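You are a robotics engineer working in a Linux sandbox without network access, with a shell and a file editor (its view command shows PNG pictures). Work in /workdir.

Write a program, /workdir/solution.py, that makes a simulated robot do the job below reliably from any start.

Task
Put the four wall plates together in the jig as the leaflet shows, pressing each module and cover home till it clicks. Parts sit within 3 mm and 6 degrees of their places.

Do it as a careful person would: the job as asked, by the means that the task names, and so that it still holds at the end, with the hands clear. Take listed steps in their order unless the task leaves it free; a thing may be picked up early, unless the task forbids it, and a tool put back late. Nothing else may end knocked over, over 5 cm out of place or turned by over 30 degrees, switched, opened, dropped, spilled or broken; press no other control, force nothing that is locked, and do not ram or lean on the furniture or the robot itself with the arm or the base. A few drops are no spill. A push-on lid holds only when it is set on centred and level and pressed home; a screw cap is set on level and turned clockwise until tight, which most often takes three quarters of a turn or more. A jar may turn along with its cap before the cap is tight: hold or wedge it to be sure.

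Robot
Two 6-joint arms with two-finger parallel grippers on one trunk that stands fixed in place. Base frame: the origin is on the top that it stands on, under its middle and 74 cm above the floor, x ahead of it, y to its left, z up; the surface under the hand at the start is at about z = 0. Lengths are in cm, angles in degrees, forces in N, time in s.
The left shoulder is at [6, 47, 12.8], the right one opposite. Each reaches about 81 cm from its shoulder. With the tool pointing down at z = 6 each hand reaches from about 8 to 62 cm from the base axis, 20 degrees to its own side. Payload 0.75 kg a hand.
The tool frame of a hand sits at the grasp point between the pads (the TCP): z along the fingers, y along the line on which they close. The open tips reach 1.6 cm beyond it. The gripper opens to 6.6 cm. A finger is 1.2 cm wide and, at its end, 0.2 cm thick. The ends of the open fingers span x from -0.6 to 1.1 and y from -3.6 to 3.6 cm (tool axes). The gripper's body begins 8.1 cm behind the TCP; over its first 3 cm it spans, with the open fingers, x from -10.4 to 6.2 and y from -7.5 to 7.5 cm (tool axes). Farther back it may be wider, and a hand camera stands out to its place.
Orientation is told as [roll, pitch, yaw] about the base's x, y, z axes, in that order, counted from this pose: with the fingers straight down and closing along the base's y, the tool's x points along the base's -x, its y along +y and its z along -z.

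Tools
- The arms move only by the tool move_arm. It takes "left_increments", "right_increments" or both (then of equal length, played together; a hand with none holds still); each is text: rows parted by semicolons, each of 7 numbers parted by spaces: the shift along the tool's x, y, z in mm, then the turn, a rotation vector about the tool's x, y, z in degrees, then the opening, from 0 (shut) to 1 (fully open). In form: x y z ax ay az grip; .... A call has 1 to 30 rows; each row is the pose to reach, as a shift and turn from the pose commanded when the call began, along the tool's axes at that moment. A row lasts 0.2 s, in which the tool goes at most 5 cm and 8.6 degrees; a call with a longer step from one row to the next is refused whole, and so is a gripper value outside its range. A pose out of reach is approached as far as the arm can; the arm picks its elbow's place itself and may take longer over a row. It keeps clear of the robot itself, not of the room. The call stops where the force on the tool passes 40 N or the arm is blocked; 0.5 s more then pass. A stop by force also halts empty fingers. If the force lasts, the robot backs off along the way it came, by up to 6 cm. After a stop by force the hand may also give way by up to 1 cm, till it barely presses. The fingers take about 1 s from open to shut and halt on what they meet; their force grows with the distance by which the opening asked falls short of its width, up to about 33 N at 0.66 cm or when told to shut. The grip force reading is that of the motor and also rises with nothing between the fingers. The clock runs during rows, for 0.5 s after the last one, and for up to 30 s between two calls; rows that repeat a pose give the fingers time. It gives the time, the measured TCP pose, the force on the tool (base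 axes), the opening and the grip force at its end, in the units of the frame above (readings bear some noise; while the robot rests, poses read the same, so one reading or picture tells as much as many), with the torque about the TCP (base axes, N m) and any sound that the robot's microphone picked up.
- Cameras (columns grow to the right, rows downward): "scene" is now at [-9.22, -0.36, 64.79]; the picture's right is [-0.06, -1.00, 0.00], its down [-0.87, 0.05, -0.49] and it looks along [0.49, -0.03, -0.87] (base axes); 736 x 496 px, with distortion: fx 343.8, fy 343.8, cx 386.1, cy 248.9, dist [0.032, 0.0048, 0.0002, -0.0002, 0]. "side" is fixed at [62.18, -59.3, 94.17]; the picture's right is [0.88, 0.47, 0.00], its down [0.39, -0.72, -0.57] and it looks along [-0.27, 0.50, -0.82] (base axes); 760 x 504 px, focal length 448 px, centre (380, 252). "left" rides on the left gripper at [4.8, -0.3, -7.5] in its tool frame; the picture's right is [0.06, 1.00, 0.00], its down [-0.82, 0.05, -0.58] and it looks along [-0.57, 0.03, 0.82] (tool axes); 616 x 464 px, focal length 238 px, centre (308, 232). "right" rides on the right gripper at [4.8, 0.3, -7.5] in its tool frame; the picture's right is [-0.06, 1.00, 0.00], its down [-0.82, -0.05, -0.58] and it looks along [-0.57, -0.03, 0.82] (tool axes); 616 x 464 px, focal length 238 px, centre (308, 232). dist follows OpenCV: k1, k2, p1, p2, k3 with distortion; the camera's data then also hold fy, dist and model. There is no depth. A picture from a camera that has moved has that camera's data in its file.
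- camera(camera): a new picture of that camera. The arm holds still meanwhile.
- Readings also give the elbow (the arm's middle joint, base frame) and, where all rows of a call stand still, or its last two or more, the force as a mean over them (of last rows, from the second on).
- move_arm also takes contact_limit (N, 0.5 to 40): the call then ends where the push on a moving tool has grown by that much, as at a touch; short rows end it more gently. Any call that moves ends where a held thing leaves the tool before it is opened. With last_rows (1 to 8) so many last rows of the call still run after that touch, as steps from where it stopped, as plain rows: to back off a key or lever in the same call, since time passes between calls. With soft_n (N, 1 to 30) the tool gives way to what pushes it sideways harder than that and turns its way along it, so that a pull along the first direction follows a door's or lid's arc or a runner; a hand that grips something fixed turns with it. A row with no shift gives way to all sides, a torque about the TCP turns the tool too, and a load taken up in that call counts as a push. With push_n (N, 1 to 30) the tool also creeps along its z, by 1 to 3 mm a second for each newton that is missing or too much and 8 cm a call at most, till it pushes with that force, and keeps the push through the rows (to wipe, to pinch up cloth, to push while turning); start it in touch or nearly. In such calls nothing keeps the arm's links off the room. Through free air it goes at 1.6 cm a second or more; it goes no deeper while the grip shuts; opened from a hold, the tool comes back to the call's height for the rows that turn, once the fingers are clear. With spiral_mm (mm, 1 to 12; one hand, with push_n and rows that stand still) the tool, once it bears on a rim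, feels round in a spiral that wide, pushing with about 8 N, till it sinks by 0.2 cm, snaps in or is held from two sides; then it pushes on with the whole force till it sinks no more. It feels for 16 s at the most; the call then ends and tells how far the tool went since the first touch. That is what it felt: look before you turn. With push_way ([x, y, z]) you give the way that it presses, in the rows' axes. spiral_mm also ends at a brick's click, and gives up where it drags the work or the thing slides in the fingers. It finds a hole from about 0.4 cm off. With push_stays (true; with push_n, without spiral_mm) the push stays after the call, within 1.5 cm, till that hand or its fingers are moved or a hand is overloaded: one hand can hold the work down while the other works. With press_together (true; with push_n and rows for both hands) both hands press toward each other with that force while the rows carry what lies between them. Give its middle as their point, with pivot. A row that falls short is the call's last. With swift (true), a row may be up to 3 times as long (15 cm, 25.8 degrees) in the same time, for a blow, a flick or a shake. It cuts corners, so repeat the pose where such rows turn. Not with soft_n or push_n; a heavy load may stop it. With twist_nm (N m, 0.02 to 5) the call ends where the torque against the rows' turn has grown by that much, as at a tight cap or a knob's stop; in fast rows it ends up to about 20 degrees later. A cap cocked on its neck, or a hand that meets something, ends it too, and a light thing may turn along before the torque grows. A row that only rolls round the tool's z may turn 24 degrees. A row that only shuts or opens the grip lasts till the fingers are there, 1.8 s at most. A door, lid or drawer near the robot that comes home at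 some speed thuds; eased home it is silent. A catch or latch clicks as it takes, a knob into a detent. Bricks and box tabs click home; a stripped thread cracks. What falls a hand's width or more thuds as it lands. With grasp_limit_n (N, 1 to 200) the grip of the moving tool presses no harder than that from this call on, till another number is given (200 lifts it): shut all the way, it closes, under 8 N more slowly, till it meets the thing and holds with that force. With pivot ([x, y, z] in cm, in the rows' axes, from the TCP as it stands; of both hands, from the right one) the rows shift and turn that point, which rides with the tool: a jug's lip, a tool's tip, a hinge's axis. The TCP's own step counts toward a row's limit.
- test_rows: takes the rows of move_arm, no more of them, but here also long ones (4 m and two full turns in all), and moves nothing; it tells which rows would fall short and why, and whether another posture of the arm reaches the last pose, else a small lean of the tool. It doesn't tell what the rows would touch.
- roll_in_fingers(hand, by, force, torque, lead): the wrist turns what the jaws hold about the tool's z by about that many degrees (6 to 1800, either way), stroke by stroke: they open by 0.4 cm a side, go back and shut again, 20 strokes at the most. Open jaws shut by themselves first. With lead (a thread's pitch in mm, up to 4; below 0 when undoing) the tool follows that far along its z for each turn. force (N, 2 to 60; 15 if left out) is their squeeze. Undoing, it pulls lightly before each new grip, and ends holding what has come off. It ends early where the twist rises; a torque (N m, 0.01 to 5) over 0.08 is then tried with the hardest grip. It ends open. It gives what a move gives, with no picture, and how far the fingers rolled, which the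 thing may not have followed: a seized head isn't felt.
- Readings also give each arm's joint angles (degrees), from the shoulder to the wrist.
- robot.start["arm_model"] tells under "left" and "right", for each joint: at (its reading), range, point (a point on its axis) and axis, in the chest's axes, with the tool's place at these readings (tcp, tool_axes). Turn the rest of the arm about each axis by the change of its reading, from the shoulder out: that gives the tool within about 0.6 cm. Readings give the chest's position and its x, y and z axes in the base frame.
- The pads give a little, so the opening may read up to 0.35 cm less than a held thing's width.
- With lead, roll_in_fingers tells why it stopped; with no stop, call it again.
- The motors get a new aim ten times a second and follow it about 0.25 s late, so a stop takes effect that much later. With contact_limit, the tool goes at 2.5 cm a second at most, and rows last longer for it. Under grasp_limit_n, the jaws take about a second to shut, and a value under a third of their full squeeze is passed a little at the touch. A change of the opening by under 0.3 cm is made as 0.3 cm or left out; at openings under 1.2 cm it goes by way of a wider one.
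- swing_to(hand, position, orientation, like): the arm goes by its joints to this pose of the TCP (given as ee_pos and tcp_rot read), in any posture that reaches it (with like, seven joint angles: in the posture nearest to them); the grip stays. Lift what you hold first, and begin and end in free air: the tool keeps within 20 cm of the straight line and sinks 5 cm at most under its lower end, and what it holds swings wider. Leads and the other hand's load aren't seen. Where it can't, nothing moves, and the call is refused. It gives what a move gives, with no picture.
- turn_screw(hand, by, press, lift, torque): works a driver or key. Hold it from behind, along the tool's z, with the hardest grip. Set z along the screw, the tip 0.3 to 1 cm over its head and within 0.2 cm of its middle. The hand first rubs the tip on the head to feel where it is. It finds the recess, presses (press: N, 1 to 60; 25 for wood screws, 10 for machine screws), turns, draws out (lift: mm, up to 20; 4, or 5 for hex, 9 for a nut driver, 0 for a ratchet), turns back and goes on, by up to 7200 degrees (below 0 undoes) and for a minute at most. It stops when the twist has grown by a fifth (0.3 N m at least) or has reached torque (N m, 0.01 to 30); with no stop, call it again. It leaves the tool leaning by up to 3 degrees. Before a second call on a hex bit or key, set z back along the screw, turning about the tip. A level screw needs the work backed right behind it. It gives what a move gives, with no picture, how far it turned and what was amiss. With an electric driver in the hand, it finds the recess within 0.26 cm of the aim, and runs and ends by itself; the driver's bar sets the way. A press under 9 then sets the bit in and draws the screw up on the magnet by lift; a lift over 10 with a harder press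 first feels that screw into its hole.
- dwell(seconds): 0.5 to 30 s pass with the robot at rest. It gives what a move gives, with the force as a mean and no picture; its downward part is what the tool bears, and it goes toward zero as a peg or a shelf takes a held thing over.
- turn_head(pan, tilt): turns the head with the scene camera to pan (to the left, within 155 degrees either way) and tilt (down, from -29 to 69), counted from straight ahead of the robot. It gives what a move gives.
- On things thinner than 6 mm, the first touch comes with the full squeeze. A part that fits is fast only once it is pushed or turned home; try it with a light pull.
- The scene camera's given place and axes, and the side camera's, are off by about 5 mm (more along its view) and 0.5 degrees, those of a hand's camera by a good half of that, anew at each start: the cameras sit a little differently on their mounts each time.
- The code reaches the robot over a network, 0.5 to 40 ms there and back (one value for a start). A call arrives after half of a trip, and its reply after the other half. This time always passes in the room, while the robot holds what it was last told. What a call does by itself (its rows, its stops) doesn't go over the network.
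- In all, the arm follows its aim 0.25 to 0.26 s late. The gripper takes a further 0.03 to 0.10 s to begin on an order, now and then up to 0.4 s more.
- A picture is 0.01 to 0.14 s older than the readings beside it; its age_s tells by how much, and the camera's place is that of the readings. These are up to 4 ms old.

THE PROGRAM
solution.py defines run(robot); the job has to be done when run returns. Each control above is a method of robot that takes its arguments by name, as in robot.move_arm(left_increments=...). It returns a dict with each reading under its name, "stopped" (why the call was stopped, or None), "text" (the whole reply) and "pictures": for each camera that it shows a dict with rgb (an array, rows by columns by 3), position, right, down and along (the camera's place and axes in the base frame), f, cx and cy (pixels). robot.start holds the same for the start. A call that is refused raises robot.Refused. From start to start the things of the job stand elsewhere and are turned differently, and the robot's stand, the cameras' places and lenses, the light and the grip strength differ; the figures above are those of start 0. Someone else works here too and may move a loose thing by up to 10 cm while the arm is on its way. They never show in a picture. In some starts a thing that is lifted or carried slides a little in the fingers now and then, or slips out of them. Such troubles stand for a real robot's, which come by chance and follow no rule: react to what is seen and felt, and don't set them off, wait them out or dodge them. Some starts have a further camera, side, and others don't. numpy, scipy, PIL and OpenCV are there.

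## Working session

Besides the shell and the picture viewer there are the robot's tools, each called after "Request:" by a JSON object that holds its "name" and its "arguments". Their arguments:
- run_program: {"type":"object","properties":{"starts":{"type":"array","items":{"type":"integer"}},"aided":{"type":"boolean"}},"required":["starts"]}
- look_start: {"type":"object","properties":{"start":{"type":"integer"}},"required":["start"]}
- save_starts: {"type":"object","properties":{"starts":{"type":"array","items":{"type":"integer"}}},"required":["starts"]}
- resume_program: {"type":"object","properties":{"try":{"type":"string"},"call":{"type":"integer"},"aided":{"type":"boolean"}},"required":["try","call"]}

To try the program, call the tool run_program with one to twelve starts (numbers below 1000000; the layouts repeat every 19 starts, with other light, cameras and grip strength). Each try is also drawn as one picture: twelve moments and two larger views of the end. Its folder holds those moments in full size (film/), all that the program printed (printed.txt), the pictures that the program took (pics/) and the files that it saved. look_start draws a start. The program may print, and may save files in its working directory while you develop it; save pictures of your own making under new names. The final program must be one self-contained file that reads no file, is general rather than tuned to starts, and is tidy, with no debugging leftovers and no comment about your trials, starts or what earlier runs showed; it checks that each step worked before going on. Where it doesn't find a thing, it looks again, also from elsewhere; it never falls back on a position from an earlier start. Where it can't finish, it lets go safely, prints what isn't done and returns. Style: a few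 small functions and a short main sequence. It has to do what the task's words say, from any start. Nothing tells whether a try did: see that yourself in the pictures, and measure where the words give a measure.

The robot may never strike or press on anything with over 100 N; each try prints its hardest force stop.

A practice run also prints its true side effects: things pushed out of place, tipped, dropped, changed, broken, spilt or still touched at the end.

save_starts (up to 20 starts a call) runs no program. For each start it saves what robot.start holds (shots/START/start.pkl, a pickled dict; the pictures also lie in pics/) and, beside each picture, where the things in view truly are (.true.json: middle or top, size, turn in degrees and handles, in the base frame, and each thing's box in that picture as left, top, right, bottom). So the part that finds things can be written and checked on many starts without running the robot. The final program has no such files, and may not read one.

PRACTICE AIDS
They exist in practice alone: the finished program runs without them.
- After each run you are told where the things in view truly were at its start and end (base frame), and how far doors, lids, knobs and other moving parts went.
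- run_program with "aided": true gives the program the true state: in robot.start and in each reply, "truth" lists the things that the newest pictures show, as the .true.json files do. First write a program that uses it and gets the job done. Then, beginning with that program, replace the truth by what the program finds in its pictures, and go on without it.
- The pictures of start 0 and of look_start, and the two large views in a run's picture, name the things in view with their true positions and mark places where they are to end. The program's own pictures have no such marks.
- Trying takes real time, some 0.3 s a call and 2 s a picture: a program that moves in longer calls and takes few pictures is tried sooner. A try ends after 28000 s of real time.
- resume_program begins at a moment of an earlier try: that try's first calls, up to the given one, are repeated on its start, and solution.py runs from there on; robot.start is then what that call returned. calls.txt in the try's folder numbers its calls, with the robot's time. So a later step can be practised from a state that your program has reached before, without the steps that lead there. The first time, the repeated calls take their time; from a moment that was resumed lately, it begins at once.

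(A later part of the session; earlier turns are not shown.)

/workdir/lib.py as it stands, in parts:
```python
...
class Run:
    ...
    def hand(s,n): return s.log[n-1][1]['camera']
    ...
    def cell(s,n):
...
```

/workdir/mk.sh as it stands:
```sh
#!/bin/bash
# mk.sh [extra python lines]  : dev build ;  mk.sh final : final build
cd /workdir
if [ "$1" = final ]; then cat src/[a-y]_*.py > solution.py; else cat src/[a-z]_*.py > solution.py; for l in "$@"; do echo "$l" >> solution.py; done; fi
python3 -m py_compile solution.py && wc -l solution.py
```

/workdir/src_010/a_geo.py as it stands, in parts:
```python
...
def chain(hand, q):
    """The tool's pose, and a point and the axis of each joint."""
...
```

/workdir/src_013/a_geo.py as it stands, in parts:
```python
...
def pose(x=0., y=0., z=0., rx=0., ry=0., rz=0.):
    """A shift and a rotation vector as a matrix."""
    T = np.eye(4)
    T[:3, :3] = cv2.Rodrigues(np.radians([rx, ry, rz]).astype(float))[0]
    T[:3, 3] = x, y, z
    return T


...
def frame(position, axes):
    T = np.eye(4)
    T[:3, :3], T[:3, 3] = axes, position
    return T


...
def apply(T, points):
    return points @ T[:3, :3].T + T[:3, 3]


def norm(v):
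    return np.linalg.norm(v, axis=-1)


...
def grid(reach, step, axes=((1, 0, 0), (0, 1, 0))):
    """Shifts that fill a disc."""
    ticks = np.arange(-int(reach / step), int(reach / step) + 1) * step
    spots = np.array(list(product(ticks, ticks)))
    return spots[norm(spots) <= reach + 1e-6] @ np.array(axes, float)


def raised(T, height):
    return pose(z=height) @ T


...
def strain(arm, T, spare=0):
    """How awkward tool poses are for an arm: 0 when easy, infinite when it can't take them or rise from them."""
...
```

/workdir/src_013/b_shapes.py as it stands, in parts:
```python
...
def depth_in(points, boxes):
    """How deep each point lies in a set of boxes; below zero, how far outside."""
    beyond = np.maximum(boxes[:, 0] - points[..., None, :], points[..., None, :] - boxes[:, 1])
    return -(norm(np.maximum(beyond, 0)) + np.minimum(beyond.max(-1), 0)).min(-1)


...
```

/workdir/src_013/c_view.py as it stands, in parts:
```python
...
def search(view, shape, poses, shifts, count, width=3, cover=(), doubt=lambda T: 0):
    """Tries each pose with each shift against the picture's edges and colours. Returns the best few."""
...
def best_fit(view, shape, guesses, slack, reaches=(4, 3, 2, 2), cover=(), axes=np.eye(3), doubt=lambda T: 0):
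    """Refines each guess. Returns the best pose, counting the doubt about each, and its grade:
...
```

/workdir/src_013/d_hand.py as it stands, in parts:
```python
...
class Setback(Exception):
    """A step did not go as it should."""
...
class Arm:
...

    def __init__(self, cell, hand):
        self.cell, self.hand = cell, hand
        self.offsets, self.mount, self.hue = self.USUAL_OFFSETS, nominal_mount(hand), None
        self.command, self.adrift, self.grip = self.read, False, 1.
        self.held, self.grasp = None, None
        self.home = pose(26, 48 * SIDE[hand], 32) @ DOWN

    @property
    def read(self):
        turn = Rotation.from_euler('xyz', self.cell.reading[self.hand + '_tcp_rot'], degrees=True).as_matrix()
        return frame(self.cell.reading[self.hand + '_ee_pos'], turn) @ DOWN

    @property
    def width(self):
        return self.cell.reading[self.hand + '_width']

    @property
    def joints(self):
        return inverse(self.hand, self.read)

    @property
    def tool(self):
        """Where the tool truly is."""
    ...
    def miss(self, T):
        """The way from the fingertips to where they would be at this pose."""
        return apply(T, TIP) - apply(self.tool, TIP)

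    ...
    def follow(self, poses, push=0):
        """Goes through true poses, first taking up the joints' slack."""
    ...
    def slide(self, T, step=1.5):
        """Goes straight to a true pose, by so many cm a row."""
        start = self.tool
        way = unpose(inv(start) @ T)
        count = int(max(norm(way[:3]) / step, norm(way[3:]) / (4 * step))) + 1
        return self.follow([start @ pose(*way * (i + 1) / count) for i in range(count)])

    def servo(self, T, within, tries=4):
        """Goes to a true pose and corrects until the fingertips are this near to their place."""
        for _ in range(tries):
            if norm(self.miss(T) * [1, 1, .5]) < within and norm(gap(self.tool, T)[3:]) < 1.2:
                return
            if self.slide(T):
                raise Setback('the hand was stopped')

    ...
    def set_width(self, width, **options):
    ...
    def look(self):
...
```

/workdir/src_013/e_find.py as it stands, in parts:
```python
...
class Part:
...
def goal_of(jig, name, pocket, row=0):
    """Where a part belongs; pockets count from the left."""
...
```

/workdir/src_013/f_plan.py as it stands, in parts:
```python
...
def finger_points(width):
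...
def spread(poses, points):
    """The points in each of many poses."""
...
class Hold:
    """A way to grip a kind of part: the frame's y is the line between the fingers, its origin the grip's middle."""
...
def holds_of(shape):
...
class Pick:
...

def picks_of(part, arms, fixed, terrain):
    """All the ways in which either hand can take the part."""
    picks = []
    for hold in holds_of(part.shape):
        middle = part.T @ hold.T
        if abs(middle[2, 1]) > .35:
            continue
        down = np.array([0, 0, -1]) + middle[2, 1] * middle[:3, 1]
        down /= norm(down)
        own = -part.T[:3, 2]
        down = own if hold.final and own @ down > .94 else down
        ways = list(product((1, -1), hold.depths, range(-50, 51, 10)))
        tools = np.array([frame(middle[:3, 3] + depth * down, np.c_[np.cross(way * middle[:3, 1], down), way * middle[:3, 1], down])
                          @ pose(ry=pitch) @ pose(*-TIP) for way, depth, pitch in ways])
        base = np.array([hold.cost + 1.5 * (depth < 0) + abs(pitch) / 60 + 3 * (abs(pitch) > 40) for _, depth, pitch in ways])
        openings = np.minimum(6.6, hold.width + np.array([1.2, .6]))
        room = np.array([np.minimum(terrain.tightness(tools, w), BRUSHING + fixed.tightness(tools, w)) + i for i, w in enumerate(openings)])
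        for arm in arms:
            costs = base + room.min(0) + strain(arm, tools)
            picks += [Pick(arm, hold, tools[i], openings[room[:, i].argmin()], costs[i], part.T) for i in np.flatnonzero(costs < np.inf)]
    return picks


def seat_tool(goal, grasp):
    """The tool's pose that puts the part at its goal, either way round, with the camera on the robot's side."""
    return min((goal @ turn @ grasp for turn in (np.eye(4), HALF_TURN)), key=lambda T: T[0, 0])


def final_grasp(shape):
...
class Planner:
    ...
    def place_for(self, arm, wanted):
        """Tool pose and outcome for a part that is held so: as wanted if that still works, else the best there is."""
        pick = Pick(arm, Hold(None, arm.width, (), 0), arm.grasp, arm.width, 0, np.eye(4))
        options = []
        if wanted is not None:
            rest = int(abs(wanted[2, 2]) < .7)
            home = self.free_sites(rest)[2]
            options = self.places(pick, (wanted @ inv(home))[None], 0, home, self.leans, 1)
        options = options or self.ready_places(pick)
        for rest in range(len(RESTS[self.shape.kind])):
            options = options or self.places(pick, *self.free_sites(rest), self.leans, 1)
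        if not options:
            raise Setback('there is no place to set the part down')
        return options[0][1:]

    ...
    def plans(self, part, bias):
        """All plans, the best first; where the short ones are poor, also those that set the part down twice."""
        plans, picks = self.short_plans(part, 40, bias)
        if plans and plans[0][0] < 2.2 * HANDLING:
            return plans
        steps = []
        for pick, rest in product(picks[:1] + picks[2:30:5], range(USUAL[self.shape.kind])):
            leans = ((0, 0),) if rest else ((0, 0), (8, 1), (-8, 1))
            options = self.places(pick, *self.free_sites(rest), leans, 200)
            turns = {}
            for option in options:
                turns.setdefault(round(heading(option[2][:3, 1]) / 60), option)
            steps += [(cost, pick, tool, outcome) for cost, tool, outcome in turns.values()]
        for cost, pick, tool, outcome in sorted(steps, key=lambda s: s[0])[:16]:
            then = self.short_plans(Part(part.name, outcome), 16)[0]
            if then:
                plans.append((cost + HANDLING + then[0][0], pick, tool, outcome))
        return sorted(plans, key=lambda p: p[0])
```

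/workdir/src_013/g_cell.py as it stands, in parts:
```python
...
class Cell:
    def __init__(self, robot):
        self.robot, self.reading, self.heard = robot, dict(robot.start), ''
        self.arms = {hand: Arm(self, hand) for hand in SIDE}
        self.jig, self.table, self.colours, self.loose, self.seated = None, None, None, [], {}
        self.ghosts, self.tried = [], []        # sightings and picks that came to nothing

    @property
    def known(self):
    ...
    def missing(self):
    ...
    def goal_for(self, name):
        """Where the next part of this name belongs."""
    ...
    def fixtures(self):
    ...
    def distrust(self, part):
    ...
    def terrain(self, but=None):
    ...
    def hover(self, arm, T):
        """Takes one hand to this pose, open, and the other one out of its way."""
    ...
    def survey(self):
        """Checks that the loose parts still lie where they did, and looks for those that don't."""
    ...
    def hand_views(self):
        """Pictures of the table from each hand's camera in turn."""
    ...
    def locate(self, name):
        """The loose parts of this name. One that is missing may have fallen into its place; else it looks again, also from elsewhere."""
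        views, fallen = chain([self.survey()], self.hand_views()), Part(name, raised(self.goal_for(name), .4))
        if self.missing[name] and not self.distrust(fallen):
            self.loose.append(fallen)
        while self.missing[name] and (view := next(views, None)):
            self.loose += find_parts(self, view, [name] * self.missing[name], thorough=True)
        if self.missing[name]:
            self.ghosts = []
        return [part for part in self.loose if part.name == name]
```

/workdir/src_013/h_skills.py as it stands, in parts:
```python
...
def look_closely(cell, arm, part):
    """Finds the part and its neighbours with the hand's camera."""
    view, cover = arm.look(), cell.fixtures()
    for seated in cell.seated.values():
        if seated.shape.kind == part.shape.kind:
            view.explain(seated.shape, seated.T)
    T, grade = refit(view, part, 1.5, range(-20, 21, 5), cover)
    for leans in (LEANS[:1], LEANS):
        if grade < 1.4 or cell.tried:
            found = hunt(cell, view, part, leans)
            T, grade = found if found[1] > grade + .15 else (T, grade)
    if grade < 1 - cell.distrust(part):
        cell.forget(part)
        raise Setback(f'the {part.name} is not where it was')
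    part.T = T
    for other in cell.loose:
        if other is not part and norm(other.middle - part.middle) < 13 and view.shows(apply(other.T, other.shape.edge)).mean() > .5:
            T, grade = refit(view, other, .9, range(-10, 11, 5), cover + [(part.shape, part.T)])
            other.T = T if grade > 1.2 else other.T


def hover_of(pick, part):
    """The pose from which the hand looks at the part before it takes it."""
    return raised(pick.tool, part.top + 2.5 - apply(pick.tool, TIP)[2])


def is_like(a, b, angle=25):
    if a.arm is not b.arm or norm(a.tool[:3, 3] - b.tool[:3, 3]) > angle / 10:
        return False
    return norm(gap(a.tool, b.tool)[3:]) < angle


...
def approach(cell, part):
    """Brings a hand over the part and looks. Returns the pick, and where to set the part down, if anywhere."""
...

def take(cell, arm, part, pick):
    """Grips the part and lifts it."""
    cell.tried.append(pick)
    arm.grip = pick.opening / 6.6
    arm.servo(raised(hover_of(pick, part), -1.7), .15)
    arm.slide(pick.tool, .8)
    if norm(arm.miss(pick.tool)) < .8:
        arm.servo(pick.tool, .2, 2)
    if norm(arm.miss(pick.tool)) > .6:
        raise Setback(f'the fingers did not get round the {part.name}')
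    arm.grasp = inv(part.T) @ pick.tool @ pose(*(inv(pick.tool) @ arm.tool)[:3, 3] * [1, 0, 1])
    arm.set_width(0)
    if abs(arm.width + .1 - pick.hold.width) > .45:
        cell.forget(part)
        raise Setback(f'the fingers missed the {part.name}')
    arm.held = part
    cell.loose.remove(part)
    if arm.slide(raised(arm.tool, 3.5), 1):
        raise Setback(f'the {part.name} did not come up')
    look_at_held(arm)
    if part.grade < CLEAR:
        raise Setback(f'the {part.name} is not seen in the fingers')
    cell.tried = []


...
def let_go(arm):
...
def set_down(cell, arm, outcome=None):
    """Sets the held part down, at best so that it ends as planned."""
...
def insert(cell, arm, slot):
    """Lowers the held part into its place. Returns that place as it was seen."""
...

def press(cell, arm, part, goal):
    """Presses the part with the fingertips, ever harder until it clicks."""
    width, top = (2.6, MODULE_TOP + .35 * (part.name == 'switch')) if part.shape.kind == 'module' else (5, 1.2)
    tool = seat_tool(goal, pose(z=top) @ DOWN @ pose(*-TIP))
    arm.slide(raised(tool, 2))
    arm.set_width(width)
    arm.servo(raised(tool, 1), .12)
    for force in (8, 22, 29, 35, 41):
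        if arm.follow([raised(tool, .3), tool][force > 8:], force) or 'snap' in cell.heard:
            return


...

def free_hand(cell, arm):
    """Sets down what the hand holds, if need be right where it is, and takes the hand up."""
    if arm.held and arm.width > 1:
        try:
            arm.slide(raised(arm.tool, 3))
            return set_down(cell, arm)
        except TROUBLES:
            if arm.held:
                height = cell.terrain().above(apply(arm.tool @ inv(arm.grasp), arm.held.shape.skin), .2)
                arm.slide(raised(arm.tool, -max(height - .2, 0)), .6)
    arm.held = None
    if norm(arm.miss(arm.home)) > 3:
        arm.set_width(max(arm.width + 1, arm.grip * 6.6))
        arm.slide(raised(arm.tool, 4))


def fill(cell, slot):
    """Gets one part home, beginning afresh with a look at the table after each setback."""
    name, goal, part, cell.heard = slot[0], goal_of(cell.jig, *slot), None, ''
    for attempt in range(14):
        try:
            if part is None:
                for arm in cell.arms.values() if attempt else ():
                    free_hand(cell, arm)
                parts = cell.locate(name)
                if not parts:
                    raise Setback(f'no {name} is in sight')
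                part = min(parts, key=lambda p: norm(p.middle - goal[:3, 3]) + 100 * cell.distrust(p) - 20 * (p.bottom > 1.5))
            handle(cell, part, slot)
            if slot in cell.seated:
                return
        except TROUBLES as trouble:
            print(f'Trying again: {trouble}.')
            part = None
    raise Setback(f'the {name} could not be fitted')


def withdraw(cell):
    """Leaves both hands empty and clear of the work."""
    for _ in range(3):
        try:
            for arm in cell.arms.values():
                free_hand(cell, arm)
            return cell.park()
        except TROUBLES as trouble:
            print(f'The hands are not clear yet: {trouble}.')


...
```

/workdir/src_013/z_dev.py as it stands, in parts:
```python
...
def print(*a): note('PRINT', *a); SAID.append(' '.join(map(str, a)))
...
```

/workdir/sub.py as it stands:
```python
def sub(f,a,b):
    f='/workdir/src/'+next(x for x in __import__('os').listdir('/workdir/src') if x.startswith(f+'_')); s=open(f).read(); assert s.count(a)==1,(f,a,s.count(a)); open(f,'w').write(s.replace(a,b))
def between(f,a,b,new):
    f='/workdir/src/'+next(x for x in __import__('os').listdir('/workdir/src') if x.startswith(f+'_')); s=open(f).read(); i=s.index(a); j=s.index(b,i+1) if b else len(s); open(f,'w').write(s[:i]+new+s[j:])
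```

View /workdir/tmp/a.png

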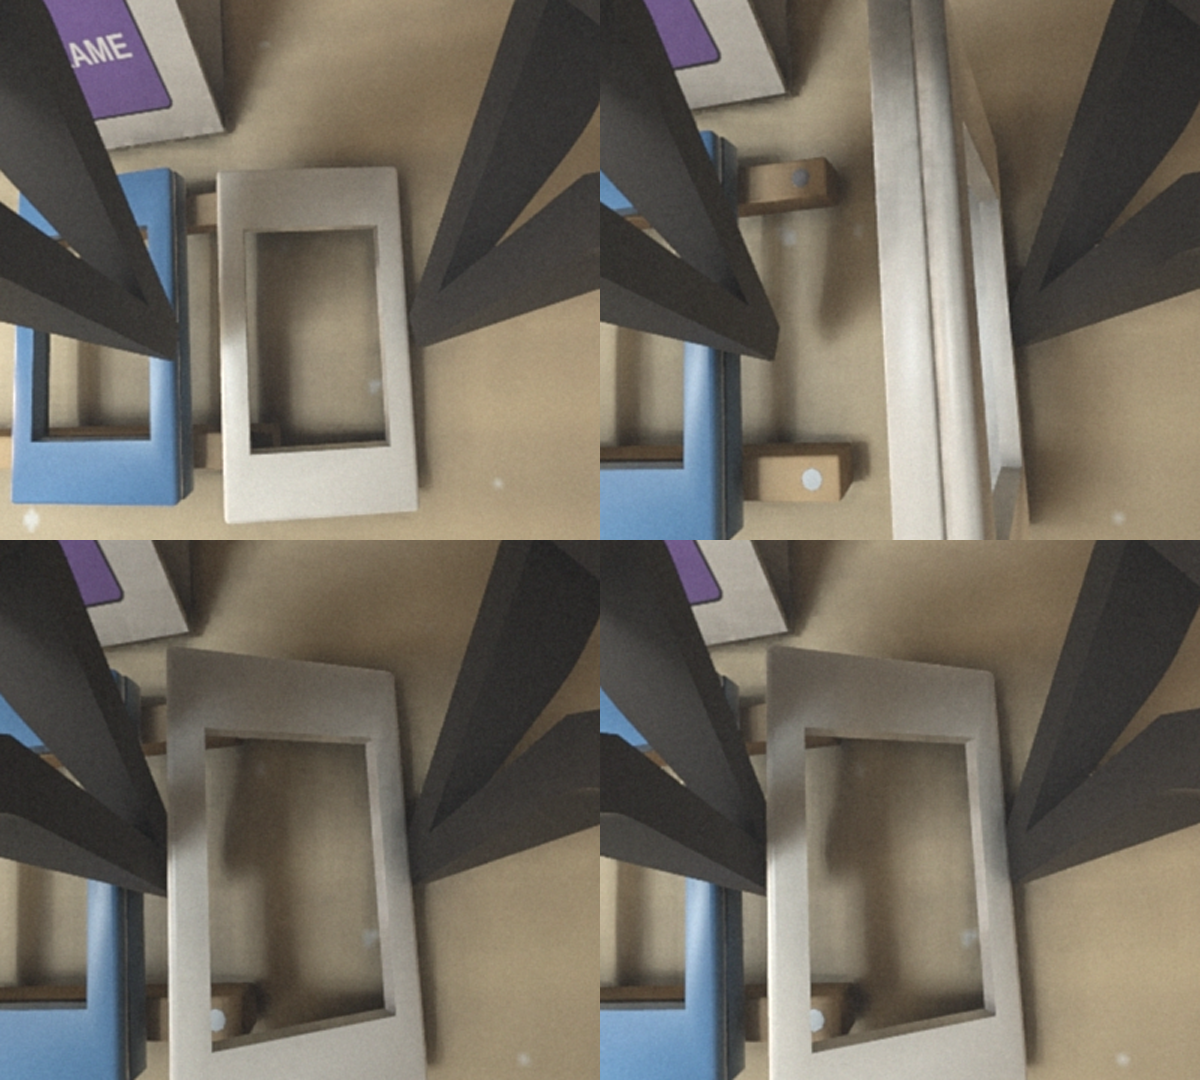

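```bash
cd /workdir && python3 - <<'E'
from sub import *
# --- parts
sub('e','''    @property
    def top(self):
        return apply(self.T, self.shape.corners)[:, 2].max()
''','''    @property
    def top(self):
        return apply(self.T, self.shape.corners)[:, 2].max()

    @property
    def on_edge(self):
        return self.shape.kind != 'module' and abs(self.T[2, 2]) < .5
''')
# --- planner
between('f','def picks_of(','def seat_tool(','''def picks_of(part, arms, fixed, terrain):
    """All the ways in which either hand can take the part, or straddle it if it stands on its edge."""
    picks, height, own = [], part.shape.bounds[1, 2], -part.T[:3, 2]

    def tightness(tools, width):
        fouls = depth_in(spread(inv(part.T) @ tools, finger_points(width)), part.shape.boxes).max(-1) > -.2
        return np.where(fouls, np.inf, np.minimum(terrain.tightness(tools, width), BRUSHING + fixed.tightness(tools, width)))

    for hold in [Hold(pose(z=height / 2, rx=90), height, (-1.9,), 0)] if part.on_edge else holds_of(part.shape):
        middle = part.T @ hold.T
        if abs(middle[2, 1]) > .5:
            continue
        down = np.array([0, 0, -1]) + middle[2, 1] * middle[:3, 1]
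        down /= norm(down)
        down = own if hold.final and own @ down > .94 else down
        ways = list(product((1, -1), hold.depths, range(-50, 51, 10)))
        tools = np.array([frame(middle[:3, 3] + depth * down, np.c_[np.cross(way * middle[:3, 1], down), way * middle[:3, 1], down])
                          @ pose(ry=pitch) @ pose(*-TIP) for way, depth, pitch in ways])
        base = np.array([hold.cost + 1.5 * (depth < 0) + abs(pitch) / 60 + 3 * (abs(pitch) > 40) for _, depth, pitch in ways])
        openings = np.minimum(6.6, hold.width + np.array([1.2, .6]))
        room = np.array([tightness(tools, width) + i for i, width in enumerate(openings)])
        for arm in arms:
            costs = base + room.min(0) + strain(arm, tools) + 10 * max(0, abs(middle[2, 1]) - .3)
            picks += [Pick(arm, hold, tools[i], openings[room[:, i].argmin()], costs[i], part.T) for i in np.flatnonzero(costs < np.inf)]
    return picks


''')
sub('f',"rest = int(abs(wanted[2, 2]) < .7)","rest = int(wanted[2, 2] < .7)")
sub('f','''        if plans and plans[0][0] < 2.2 * HANDLING:
            return plans
''','''        if part.on_edge:
            return [(pick.cost, pick, None, None) for pick in picks]
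        if plans and plans[0][0] < 2.2 * HANDLING:
            return plans
''')
sub('f',"range(USUAL[self.shape.kind])):","(0, 1)):")
# --- cell
sub('g','''        self.ghosts, self.tried = [], []        # sightings and picks that came to nothing
''','''        self.ghosts, self.tried = [], []        # sightings and picks that came to nothing
        self.wary = False                       # after a setback a part may lie in any way
''')
sub('g','''        """The loose parts of this name. One that is missing may have fallen into its place; else it looks again, also from elsewhere."""
        views, fallen = chain([self.survey()], self.hand_views()), Part(name, raised(self.goal_for(name), .4))
        if self.missing[name] and not self.distrust(fallen):
            self.loose.append(fallen)
''','''        """The loose parts of this name. Where one is missing, it looks again, also from elsewhere."""
        views = chain([self.survey()], self.hand_views())
''')
# --- skills
sub('h',"if grade < 1.4 or cell.tried:","if grade < 1.4 or cell.wary:")
between('h','def hover_of(','def is_like(','''def hover_of(pick, part, height=2.5):
    """The pose so high over the part from which the fingers come down along both its sides."""
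    up = [0, 0, 1] - pick.tool[2, 1] * pick.tool[:3, 1]
    return pose(*up / up[2] * (part.top + height - apply(pick.tool, TIP)[2])) @ pick.tool


''')
between('h','def take(','    arm.grasp = inv(part.T) @ pick.tool','''def surround(cell, arm, part, pick):
    """Lowers the open fingers round the part."""
    cell.tried.append(pick)
    arm.grip = pick.opening / 6.6
    arm.servo(hover_of(pick, part, .8), min(.15, (pick.opening - pick.hold.width) / 6))
    arm.slide(pick.tool, .8)
    if norm(arm.miss(pick.tool)) < .8:
        arm.servo(pick.tool, .2, 2)
    if norm(arm.miss(pick.tool)) > .6:
        raise Setback(f'the fingers did not get round the {part.name}')


def tip_over(cell, arm, part):
    """Lays a frame or cover that stands on its edge between the fingers on its back."""
    arm.slide(pose(*part.T[:3, 2] * [-5, -5, 0]) @ arm.tool, .6)
    cell.loose.remove(part)
    raise Setback(f'the {part.name} had to be tipped over first')


def take(cell, arm, part, pick):
    """Grips the part and lifts it."""
''')
between('h','def press(','def free_hand(','''def deliver(cell, slot):
    """Brings a loose part into its place, setting it down on the way where it needs a new grip.
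    Returns the arm and the place as it was seen."""
    name, goal = slot[0], goal_of(cell.jig, *slot)
    parts = cell.locate(name)
    if not parts:
        raise Setback(f'no {name} is in sight')
    part = min(parts, key=lambda p: norm(p.middle - goal[:3, 3]) + 100 * cell.distrust(p) - 20 * (p.bottom > 1.5))
    for _ in range(5):
        pick, outcome = approach(cell, part)
        arm = pick.arm
        surround(cell, arm, part, pick)
        if part.on_edge:
            tip_over(cell, arm, part)
        take(cell, arm, part, pick)
        if outcome is None:
            seen = insert(cell, arm, slot)
            cell.loose.append(let_go(arm))
            return arm, seen
        set_down(cell, arm, outcome)
    raise Setback(f'the {name} does not come to lie as it should')


def look_into(cell, slot):
    """Looks whether the part is in its place already. If so, returns the arm and the place as it was seen."""
    part, cover = Part(slot[0], goal_of(cell.jig, *slot)), cell.fixtures()
    shape, tool = part.shape, seat_tool(part.T, final_grasp(part.shape))
    arm = min(cell.arms.values(), key=lambda a: strain(a, tool))
    cell.hover(arm, raised(tool, 4.5))
    view = arm.look()
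    guesses = search(view, shape, [raised(part.T, z) for z in np.arange(0, ENTRY[shape.kind] + .2, .2)], grid(.4, .08), 5, 3, cover)
    T, grade = best_fit(view, shape, guesses, (.15, .15, .2, 2, 2, 1), cover=cover)
    shift = gap(part.T, T)
    if grade > 1.2 + cell.distrust(part) and norm(shift[:2]) < .6 and shift[2] < PROUD[shape.kind]:
        return arm, pose(*shift[:2]) @ part.T


def press(cell, arm, part, goal):
    """Presses the part with the fingertips, ever harder until it clicks."""
    width, top = (2.6, MODULE_TOP + .35 * (part.name == 'switch')) if part.shape.kind == 'module' else (5, 1.2)
    tool = seat_tool(goal, pose(z=top) @ DOWN @ pose(*-TIP))
    arm.slide(raised(tool, 2))
    arm.set_width(width)
    arm.servo(raised(tool, 1), .12)
    for force in (8, 22, 29, 35, 41):
        if arm.follow([raised(tool, .3), tool][force > 8:], force) or 'snap' in cell.heard:
            return


def finish(cell, slot, arm, seen):
    """Presses a module or cover home, takes the hand up and books the part as fitted."""
    part = Part(slot[0], goal_of(cell.jig, *slot))
    if part.shape.kind != 'frame':
        press(cell, arm, part, seen)
    arm.slide(raised(seat_tool(seen, final_grasp(part.shape)), 4))
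    if part.shape.kind != 'frame' and 'snap' not in cell.heard:
        cell.ghosts.append(part)
        raise Setback(f'the {part.name} did not click')
    cell.loose = [p for p in cell.loose if p.name != part.name or norm(p.middle - part.middle) > 2.5]
    cell.seated[slot] = part


''')
between('h','def fill(','def withdraw(','''def fill(cell, slot):
    """Gets one part home, beginning afresh after each setback."""
    cell.heard, cell.wary = '', False
    for _ in range(12):
        try:
            placed = None
            if cell.wary:
                for arm in cell.arms.values():
                    free_hand(cell, arm)
                placed = look_into(cell, slot)
            return finish(cell, slot, *(placed or deliver(cell, slot)))
        except TROUBLES as trouble:
            print(f'Trying again: {trouble}.')
            cell.wary = True
    raise Setback(f'the {slot[0]} could not be fitted')


''')
E
./mk.sh final; cat /tmp/l1.py; cat /tmp/s10.py | head -40
```

```text
1597 solution.py
import sys; sys.path.insert(0,'/workdir')
from lib import *
import lib,re
h0=hunt; H=[]
def hunt2(*a):
    t=time.time(); r=h0(*a); H.append('%.2f(%.0fs)'%(r[1],time.time()-t)); return r
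lib.hunt=hunt2
r0=refit; G=[]
def refit2(*a):
    r=r0(*a); G.append(r[1]); return r
lib.refit=refit2
out=[]
for r in sys.argv[2:]:
    R=(recal(Run(r)) if r<"010" else Run(r)); fresh=False
    for i,(n,t,d) in enumerate(R.notes):
        if t.startswith('survey'): fresh=True
        if t.startswith('plan'): name=t.split()[1]
        if fresh and (t.startswith('done look_closely') or 'SETBACK in look_closely' in t):
            fresh=False; c=R.cell(n); arm=c.arms[R.hand(n)]; f=R.fits(n)[0]
            part=min([p for p in c.loose if p.name==name],key=lambda p:norm(p.middle-apply(arm.tool,TIP))); c.loose=[part]; H.clear(); G.clear()
            tr=R.log[n-1][2]['truth']
            try: look_closely(c,arm,part)
            except Setback as e: print(r,n,e,G,H); continue
            T=[x for x in tr if truename(x)==name and norm(np.array(x['centre'])-part.middle)<2.5]
            dz=part.middle[2]-T[0]['centre'][2] if T else np.nan
            out.append((part.shape.kind,G[0],dz))
            if H or abs(dz)>.25: print(r,n,name,'%.2f'%G[0],H,'dz %.2f'%dz,'tilt %.0f'%np.degrees(np.arccos(part.T[2,2])),T[0]['tilt'] if T else None)
for k in('frame','module','cover'):
    A=np.array([o[1:] for o in out if o[0]==k]); print(k,np.percentile(A[:,0],[0,10,50]),np.nanmean(A[:,1]),np.nanstd(A[:,1]))
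import sys; sys.path.insert(0,'/workdir')
from lib import *
for r in sys.argv[1:]:
    R=(recal(Run(r)) if r<"010" else Run(r)); n=min(k for k in R.files if k>38 and R.hand(k)=='scene'); c=R.cell(n); c.loose=[]; c.park=lambda but=None:None; t=time.time(); c.survey(); t=time.time()-t; errs=[]
    D=[]
    for tr in R.log[n-1][2]['truth']:
        q=[p for p in c.loose if p.name==truename(tr)]
        if not q: errs.append((truename(tr),'missing')); continue
        p=min(q,key=lambda p:norm(p.middle-tr['centre'])); T=truepose(tr); a=min(norm(gap(p.T,T@U)[3:]) for U in(np.eye(4),HALF_TURN)); d=p.middle-tr['centre']; D.append(d)
        if norm(d)>1.2 or a>15 or abs(d[2])>.5: errs.append((p.name,d.round(1),round(a)))
    print(r,len(c.loose),'%.1fs'%t,np.median(D,0),'low',[(p.name,round(float(p.grade),2)) for p in sorted(c.loose,key=lambda p:p.grade)[:3]],errs)
```

```bash
cd /workdir && python3 - <<'E'
from sub import *
sub('h',"        cell.ghosts.append(part)\n        raise Setback(f'the {part.name} did not click')","        cell.ghosts += [part] * (part.shape.kind == 'cover')        # a module would take its frame along if it were lifted\n        raise Setback(f'the {part.name} did not click')")
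E
cat > /tmp/li.py <<'E'
import sys; sys.path.insert(0,'/workdir')
from lib import *
import lib
b0=best_fit; G=[]
def bf(*a,**k):
    r=b0(*a,**k); G.append(r); return r
lib.best_fit=bf
for r in sys.argv[1:]:
    R=Run(r); last=''
    for n,t,d in R.notes:
        if t.startswith('====='): slot=eval(t[6:]); last=''; cnt=0
        if t.startswith('FAULT'): last=t[6:]; cnt=0
        if (t.startswith('done look_closely') or 'SETBACK in look_closely' in t) and cnt<2:
            c=R.cell(n); arm=c.arms[R.hand(n)]; goal=goal_of(c.jig,*slot)
            if norm((apply(arm.tool,TIP)-goal[:3,3])[:2])>3: continue
            cnt+=1; c.hover=lambda *a:None; c.arms={arm.hand:arm}; G.clear(); res=look_into(c,slot); T,g=G[-1]
            print(r,n,slot,last,'YES' if res else 'no','%.2f'%g,gap(goal,T),'tilt %.0f'%np.degrees(np.arccos(-arm.tool[2,2])))
E
ls -d runs/01[23]_* | sed 's/runs\///; s/start//' | xargs -P 8 -n 3 python3 /tmp/li.py | sort -k6,6 -k3,3 | sed 's/  */ /g' | cut -c1-120; nproc
```

```text
012_3041 815 ('dimmer', 1, 2) no 0.21 [-0.35 0.19 -0.02 -0.27 -0.28 -0.25] tilt 0
012_3041 819 ('dimmer', 1, 2) no -0.03 [-0.14 0.14 1.9 -0.47 0.77 -0.67] tilt 6
013_3810 180 ('switch', 0, 0) no 0.98 [-0.11 0.08 1.95 -0.11 1.7 -0.08] tilt 0
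013_3810 372 ('switch', 3, 0) no -0.06 [-0.39 -0.31 -0.03 0.11 -1.11 -0.01] tilt 0
013_3810 505 ('switch', 2, 1) no 0.08 [ 0.19 -0.07 2.25 0.7 0.31 0.09] tilt 0
013_3819 807 ('white', 0, 0) no 0.61 [ 0.28 -0.15 0. -0.46 -1.65 0.06] tilt 0
012_3057 783 ('dimmer', 1, 2) abort no 1.80 [ 0.66 0.05 0.93 -0.7 -2.52 0.4 ] tilt 3
012_3057 787 ('dimmer', 1, 2) abort no 1.19 [ 0.5 0.05 1.42 0.09 -0.44 -0.1 ] tilt 5
013_3802 909 ('blue', 2, 0) lost YES 1.89 [ 0.01 -0.01 0.1 0.15 0.41 -0.14] tilt 1
013_3802 913 ('blue', 2, 0) lost YES 1.81 [-0.05 0.02 0.1 -0.16 -0.33 -0.05] tilt 1
013_3803 1227 ('blue', 2, 0) lost YES 1.82 [ 0.13 0.04 0.21 0.12 -1.31 -0.09] tilt 1
013_3803 1231 ('blue', 2, 0) lost YES 1.88 [ 0.04 0.06 0.09 -0.11 0.07 -0.16] tilt 3
013_3804 965 ('blue', 2, 0) lost YES 1.83 [-0.09 -0.03 0.09 -0.12 0.24 0.13] tilt 3
013_3809 935 ('blue', 2, 0) lost YES 1.85 [ 0.06 0.13 0.09 -0.14 -0.27 -0.29] tilt 1
013_3816 978 ('blue', 2, 0) lost YES 1.85 [-0. -0.04 0.06 -0.25 -0.34 -0.02] tilt 4
013_3816 982 ('blue', 2, 0) lost YES 1.86 [ 0.03 -0.03 0.06 0.23 -0.07 -0.01] tilt 0
013_3801 291 ('dimmer', 1, 0) lost YES 1.67 [ 0.02 0.04 0.77 1.57 -1.45 0.56] tilt 0
013_3805 656 ('dimmer', 1, 2) lost YES 1.82 [-0.02 0.15 0.57 0.48 -2.01 -0.11] tilt 0
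013_3805 659 ('dimmer', 1, 2) lost YES 1.77 [-0.03 0.11 0.6 -0.7 -1.44 -0.27] tilt 3
013_3810 1063 ('green', 1, 0) lost YES 1.80 [ 0.01 0.1 0.06 0.48 -0.09 0.48] tilt 3
013_3805 949 ('pink', 3, 0) lost YES 1.85 [ 0.12 -0.05 0.07 -0.08 -0.13 -0.22] tilt 4
013_3802 344 ('socket', 2, 0) lost YES 1.71 [-0.03 0.05 0.46 0.26 1.3 -0.24] tilt 0
013_3803 612 ('socket', 3, 1) lost YES 1.63 [ 0.05 -0.05 0.6 0.58 0.9 -0.16] tilt 0
013_3803 615 ('socket', 3, 1) lost YES 1.60 [-0.02 -0.02 0.62 0.58 1.61 -0.04] tilt 10
013_3808 564 ('socket', 3, 1) lost YES 1.78 [ 0.02 -0.12 0.44 0.14 1.33 -0.07] tilt 0
013_3809 676 ('socket', 2, 2) lost YES 1.70 [-0.02 0.18 0.53 0.19 1.24 -0.19] tilt 0
013_3812 345 ('socket', 2, 0) lost YES 1.76 [-0.16 -0.01 0.7 0.04 0.98 0.1 ] tilt 30
013_3812 349 ('socket', 2, 0) lost YES 1.81 [-0.14 -0.01 0.55 -0.02 0.75 0.23] tilt 4
013_3816 599 ('socket', 3, 1) lost YES 1.72 [-0.02 0.12 0.5 0.13 1.13 -0.24] tilt 0
013_3804 393 ('switch', 3, 0) lost YES 1.87 [ 0.05 -0.05 0.56 -0.46 -2.31 -0.14] tilt 0
013_3810 688 ('switch', 2, 1) lost YES 1.82 [-0.01 -0.05 -0.04 0.35 -1.34 -0.09] tilt 0
013_3814 417 ('switch', 3, 0) lost YES 1.77 [ 0.12 -0.07 0.67 -0.29 -2.54 -0.2 ] tilt 0
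013_3819 389 ('switch', 3, 0) lost YES 1.49 [ 0.06 -0.04 0.53 -0.3 -1.69 -0.52] tilt 0
013_3801 867 ('white', 0, 0) lost YES 1.79 [-0. 0.11 0.13 0.32 0.05 0.25] tilt 2
013_3808 832 ('white', 0, 0) lost YES 1.90 [-0.07 -0.09 0.1 0.17 0.31 -0.08] tilt 0
013_3814 954 ('white', 0, 0) lost YES 1.86 [-0.05 0.15 0.1 0.1 0.16 -0.22] tilt 0
013_3814 958 ('white', 0, 0) lost YES 1.88 [-0.04 0.03 0.07 -0.55 -0.01 -0.25] tilt 0
013_3810 464 ('bell', 0, 1) nopress YES 1.60 [ 0.1 -0.07 0.58 0.28 -1.1 0.26] tilt 0
013_3816 423 ('bell', 0, 1) nopress YES 1.65 [ 0.15 0.03 0.6 -0.12 -1.68 -0.01] tilt 0
012_3047 1573 ('blue', 2, 0) nopress YES 1.80 [ 0.07 0.06 0.11 -0.37 0.36 0.14] tilt 1
012_3047 1577 ('blue', 2, 0) nopress YES 1.81 [ 0.04 0.08 0.04 -0.08 0.24 0.16] tilt 1
012_3057 1751 ('blue', 2, 0) nopress YES 1.82 [ 0.06 0.15 0.02 0.04 -0.25 -0.16] tilt 0
012_3057 1755 ('blue', 2, 0) nopress YES 1.83 [ 0.03 0.09 0.03 -0.37 0.39 -0.18] tilt 1
013_3803 1253 ('blue', 2, 0) nopress YES 1.82 [ 0.09 0.09 0.1 0.28 -0.1 -0.33] tilt 2
013_3808 916 ('blue', 2, 0) nopress YES 1.76 [ 0.07 -0.21 0.09 -0.19 0.1 -0.08] tilt 0
013_3808 920 ('blue', 2, 0) nopress YES 1.81 [ 0.03 -0.18 0.08 0.06 0.1 -0.06] tilt 4
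013_3814 1049 ('blue', 2, 0) nopress YES 1.78 [-0.05 -0.13 0.1 -0.39 -0.11 -0.26] tilt 0
012_3042 298 ('dimmer', 1, 0) nopress YES 1.53 [ 0.05 -0.03 0.77 -0.67 -1.39 0.47] tilt 2
012_3042 302 ('dimmer', 1, 0) nopress YES 1.55 [-0.15 0.01 0.7 -0.53 0.29 0.34] tilt 4
012_3043 278 ('dimmer', 1, 0) nopress YES 1.74 [-0.01 -0.12 0.66 -1.09 -1.08 -0.11] tilt 2
012_3043 282 ('dimmer', 1, 0) nopress YES 1.63 [-0.13 -0.15 0.61 -0.88 0.34 0.3 ] tilt 2
012_3057 246 ('dimmer', 1, 0) nopress YES 1.65 [-0.38 0.06 0.42 -0.43 2.68 0.02] tilt 2
012_3057 250 ('dimmer', 1, 0) nopress YES 1.82 [-0.08 0.06 0.61 -0.77 -1.41 -0.23] tilt 4
013_3802 656 ('dimmer', 1, 2) nopress YES 1.55 [0.03 0.04 0.65 0.02 0.2 0.07] tilt 0
012_3051 938 ('green', 1, 0) nopress YES 1.78 [ 0.01 -0.03 0.05 0.4 -0.58 -0.46] tilt 1
012_3051 942 ('green', 1, 0) nopress YES 1.83 [ 0.03 -0.01 0.06 -0.06 0.3 -0.35] tilt 1
013_3801 950 ('green', 1, 0) nopress YES 1.83 [ 0.03 0.06 0.11 0.44 -0.11 0.53] tilt 0
013_3801 954 ('green', 1, 0) nopress YES 1.75 [ 0.15 0.1 0.1 0.36 -0.11 0.48] tilt 1
013_3802 832 ('green', 1, 0) nopress YES 1.77 [ 0.12 0.05 0.09 0.04 0.28 -0.41] tilt 0
013_3802 836 ('green', 1, 0) nopress YES 1.81 [ 0.14 0.04 0.04 -0.11 -0.06 -0.39] tilt 0
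013_3804 916 ('green', 1, 0) nopress YES 1.84 [ 0.18 0.11 0.1 -0.13 -0.24 0.2 ] tilt 0
013_3809 885 ('green', 1, 0) nopress YES 1.72 [ 0.04 -0.01 0.03 0.22 -0.06 -0.17] tilt 0
013_3809 889 ('green', 1, 0) nopress YES 1.87 [ 0.11 -0.02 0.05 0.28 0.11 -0.03] tilt 1
012_3053 952 ('pink', 3, 0) nopress YES 1.88 [ 0.04 -0.01 0.06 -0.04 0.09 -0.61] tilt 1
012_3053 956 ('pink', 3, 0) nopress YES 1.86 [ 0.07 -0.01 0.04 -0.18 0.23 -0.65] tilt 0
013_3805 967 ('pink', 3, 0) nopress YES 1.74 [ 0.04 -0.11 0.06 -0.01 0. -0.26] tilt 0
012_3041 503 ('socket', 1, 1) nopress YES 1.54 [ 0.08 -0.12 0.41 -0.27 0.9 0.33] tilt 4
012_3041 507 ('socket', 1, 1) nopress YES 1.83 [ 0.01 -0.12 0.48 -0.56 -0.12 -0.44] tilt 4
012_3047 455 ('socket', 1, 1) nopress YES 1.79 [ 0.09 -0.1 0.6 0.21 -1.3 -0.07] tilt 0
012_3047 459 ('socket', 1, 1) nopress YES 1.47 [ 0.14 -0.1 0.62 -0.05 1. 0.13] tilt 2
012_3052 586 ('socket', 3, 1) nopress YES 1.58 [-0.01 0.03 0.57 0.58 1.19 -0.17] tilt 1
012_3052 619 ('socket', 3, 1) nopress YES 1.48 [ 0.33 0.11 1.19 -0.09 -0.87 -0.17] tilt 0
012_3053 571 ('socket', 3, 1) nopress YES 1.70 [-0.19 0.02 0.57 0.29 1.93 0.03] tilt 1
012_3055 380 ('socket', 2, 0) nopress YES 1.72 [ 0. 0.11 0.54 0.22 0.97 -0.05] tilt 0
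012_3055 384 ('socket', 2, 0) nopress YES 1.53 [-0.11 0.13 0.54 0.49 -1.21 0.02] tilt 2
013_3801 337 ('socket', 2, 0) nopress YES 1.73 [-0.06 -0.05 0.56 0.57 1.39 -0.19] tilt 1
013_3803 514 ('socket', 1, 1) nopress YES 1.67 [-0.04 -0.04 0.56 -0.3 1.4 0.14] tilt 0
013_3809 447 ('socket', 1, 1) nopress YES 1.56 [ 0.08 -0.1 0.45 -0.21 0.92 0.19] tilt 0
013_3819 587 ('socket', 3, 1) nopress YES 1.68 [-0.03 -0.03 0.57 0.6 1.47 -0.2 ] tilt 0
012_3046 702 ('switch', 0, 2) nopress YES 1.87 [ 0.02 0.04 0.53 -0.57 -2.37 0.21] tilt 1
012_3051 217 ('switch', 0, 0) nopress YES 1.80 [ 0.08 0.03 0.73 -0.58 -2.15 0.14] tilt 1
012_3058 233 ('switch', 0, 0) nopress YES 1.75 [ 0.16 0.02 0.59 -0.61 -2.28 -0.02] tilt 1
013_3804 831 ('switch', 3, 2) nopress YES 1.83 [-0.01 -0.04 0.52 -0.06 -1.41 -0.64] tilt 0
013_3805 765 ('switch', 3, 2) nopress YES 1.78 [ 0.17 -0. 0.62 -0.33 -2.22 -0.09] tilt 0
013_3808 512 ('switch', 2, 1) nopress YES 1.64 [ 0.15 -0.13 0.62 -0.09 -1.99 0.12] tilt 0
013_3812 870 ('switch', 0, 2) nopress YES 1.82 [ 0.14 -0.05 0.64 -0.47 -2.31 0.1 ] tilt 0
013_3812 873 ('switch', 0, 2) nopress YES 1.89 [ 0.1 -0.05 0.65 -0.8 -1.45 -0.03] tilt 6
013_3814 215 ('switch', 0, 0) nopress YES 1.89 [ 0.08 0.01 0.61 0.17 -2.68 0.14] tilt 0
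012_3046 1175 ('white', 0, 0) nopress YES 1.91 [-0.15 0.03 0.05 -0.16 0.42 0.08] tilt 1
012_3046 1179 ('white', 0, 0) nopress YES 1.87 [-0.14 0.01 0.09 -0.04 0.09 0.19] tilt 1
012_3058 932 ('white', 0, 0) nopress YES 1.88 [-0.01 -0.01 0.11 -0.15 -0.05 -0.08] tilt 1
012_3058 937 ('white', 0, 0) nopress YES 1.90 [ 0.02 0.05 0.06 0.22 0.16 -0.03] tilt 0
013_3810 963 ('white', 0, 0) nopress YES 1.83 [0.07 0.03 0.11 0.1 0.19 0.23] tilt 0
013_3810 967 ('white', 0, 0) nopress YES 1.89 [ 0.06 0.03 0.1 -0.19 -0.08 0.21] tilt 0
013_3816 866 ('white', 0, 0) nopress YES 1.83 [ 0.02 0.1 0.08 0.04 -0.11 0.34] tilt 1
013_3802 378 ('bell', 0, 1) phantom no 0.36 [-0.3 0.26 0.1 0.14 1.53 0.2 ] tilt 0
013_3802 381 ('bell', 0, 1) phantom no 0.32 [-0.14 -0.33 0.01 -0.07 -0.45 -0. ] tilt 30
013_3809 337 ('bell', 0, 1) phantom no 0.44 [-0.26 -0.32 0.04 -0.11 1.6 0.02] tilt 0
013_3816 356 ('bell', 0, 1) phantom no 0.51 [-0.25 -0.32 -0.04 -0.02 1.83 0.06] tilt 0
013_3816 360 ('bell', 0, 1) phantom no 0.21 [ 0.05 0.45 1.64 0.23 -0.49 -0.08] tilt 50
013_3816 947 ('blue', 2, 0) phantom no 0.11 [ 0.3 0.25 0.07 -0. 0.53 -0.15] tilt 0
013_3810 1002 ('green', 1, 0) phantom no -0.50 [ 0.18 0.04 0.06 0.65 -1.34 0.5 ] tilt 0
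013_3802 63 ('orange', 1, 0) phantom no -0.35 [-0.39 0.14 0.46 0.48 -0.95 -0.14] tilt 0
013_3804 87 ('orange', 1, 0) phantom no -0.42 [-0.23 0.24 0.27 0.29 -1.77 -0.15] tilt 0
013_3805 64 ('orange', 1, 0) phantom no -0.34 [-0.43 0.13 0.48 0.95 -0.27 -0.04] tilt 0
013_3808 132 ('purple', 3, 0) phantom no -0.62 [-0.11 -0.33 -0.03 -0.12 -0.65 -0.08] tilt 0
013_3809 117 ('purple', 3, 0) phantom no -0.60 [-0.14 -0.25 -0.05 -0.15 -0.32 0.03] tilt 0
013_3801 435 ('socket', 1, 1) phantom no 0.47 [-0.27 -0.34 -0.05 0.12 2.54 0.12] tilt 0
013_3803 462 ('socket', 1, 1) phantom no 0.44 [-0.32 -0.3 -0. 0.05 1.9 0.23] tilt 0
013_3804 541 ('socket', 3, 1) phantom no 0.89 [ 0. 0.29 0.19 -0.04 0.21 -0.1 ] tilt 0
013_3810 473 ('socket', 1, 1) phantom no 0.36 [-0.25 0.3 -0.09 0.53 1.29 -0.1 ] tilt 0
013_3805 465 ('switch', 2, 1) phantom no 0.03 [-0.42 0.32 0.05 -0.26 2.32 -0.05] tilt 0
013_3808 730 ('switch', 3, 2) phantom no 0.32 [ 0.06 -0.39 1.81 -0.05 0.34 0.01] tilt 0
013_3812 710 ('switch', 2, 1) phantom no 0.13 [-0.07 0.06 1.93 0.87 1.98 -0.02] tilt 0
013_3814 546 ('switch', 2, 1) phantom no 0.18 [-0.07 -0.13 2.25 0.98 -0.18 0.07] tilt 0
013_3819 596 ('switch', 0, 2) phantom no 0.86 [-0.29 -0.21 1.2 0.39 -1.37 0.19] tilt 0
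013_3819 599 ('switch', 0, 2) phantom no 1.16 [ 0.18 -0.21 2.03 -0.71 0.36 0.07] tilt 40
013_3803 106 ('teal', 2, 0) phantom no -0.59 [ 0.03 -0.29 -0.24 -0.02 -0.19 0.08] tilt 0
013_3814 93 ('teal', 2, 0) phantom no -0.55 [-0.32 0.15 0.35 0.29 -1.32 -0.16] tilt 0
013_3801 812 ('white', 0, 0) phantom no 0.64 [ 0.45 -0.32 -0.2 -1.07 -2.69 -0.09] tilt 0
2
```

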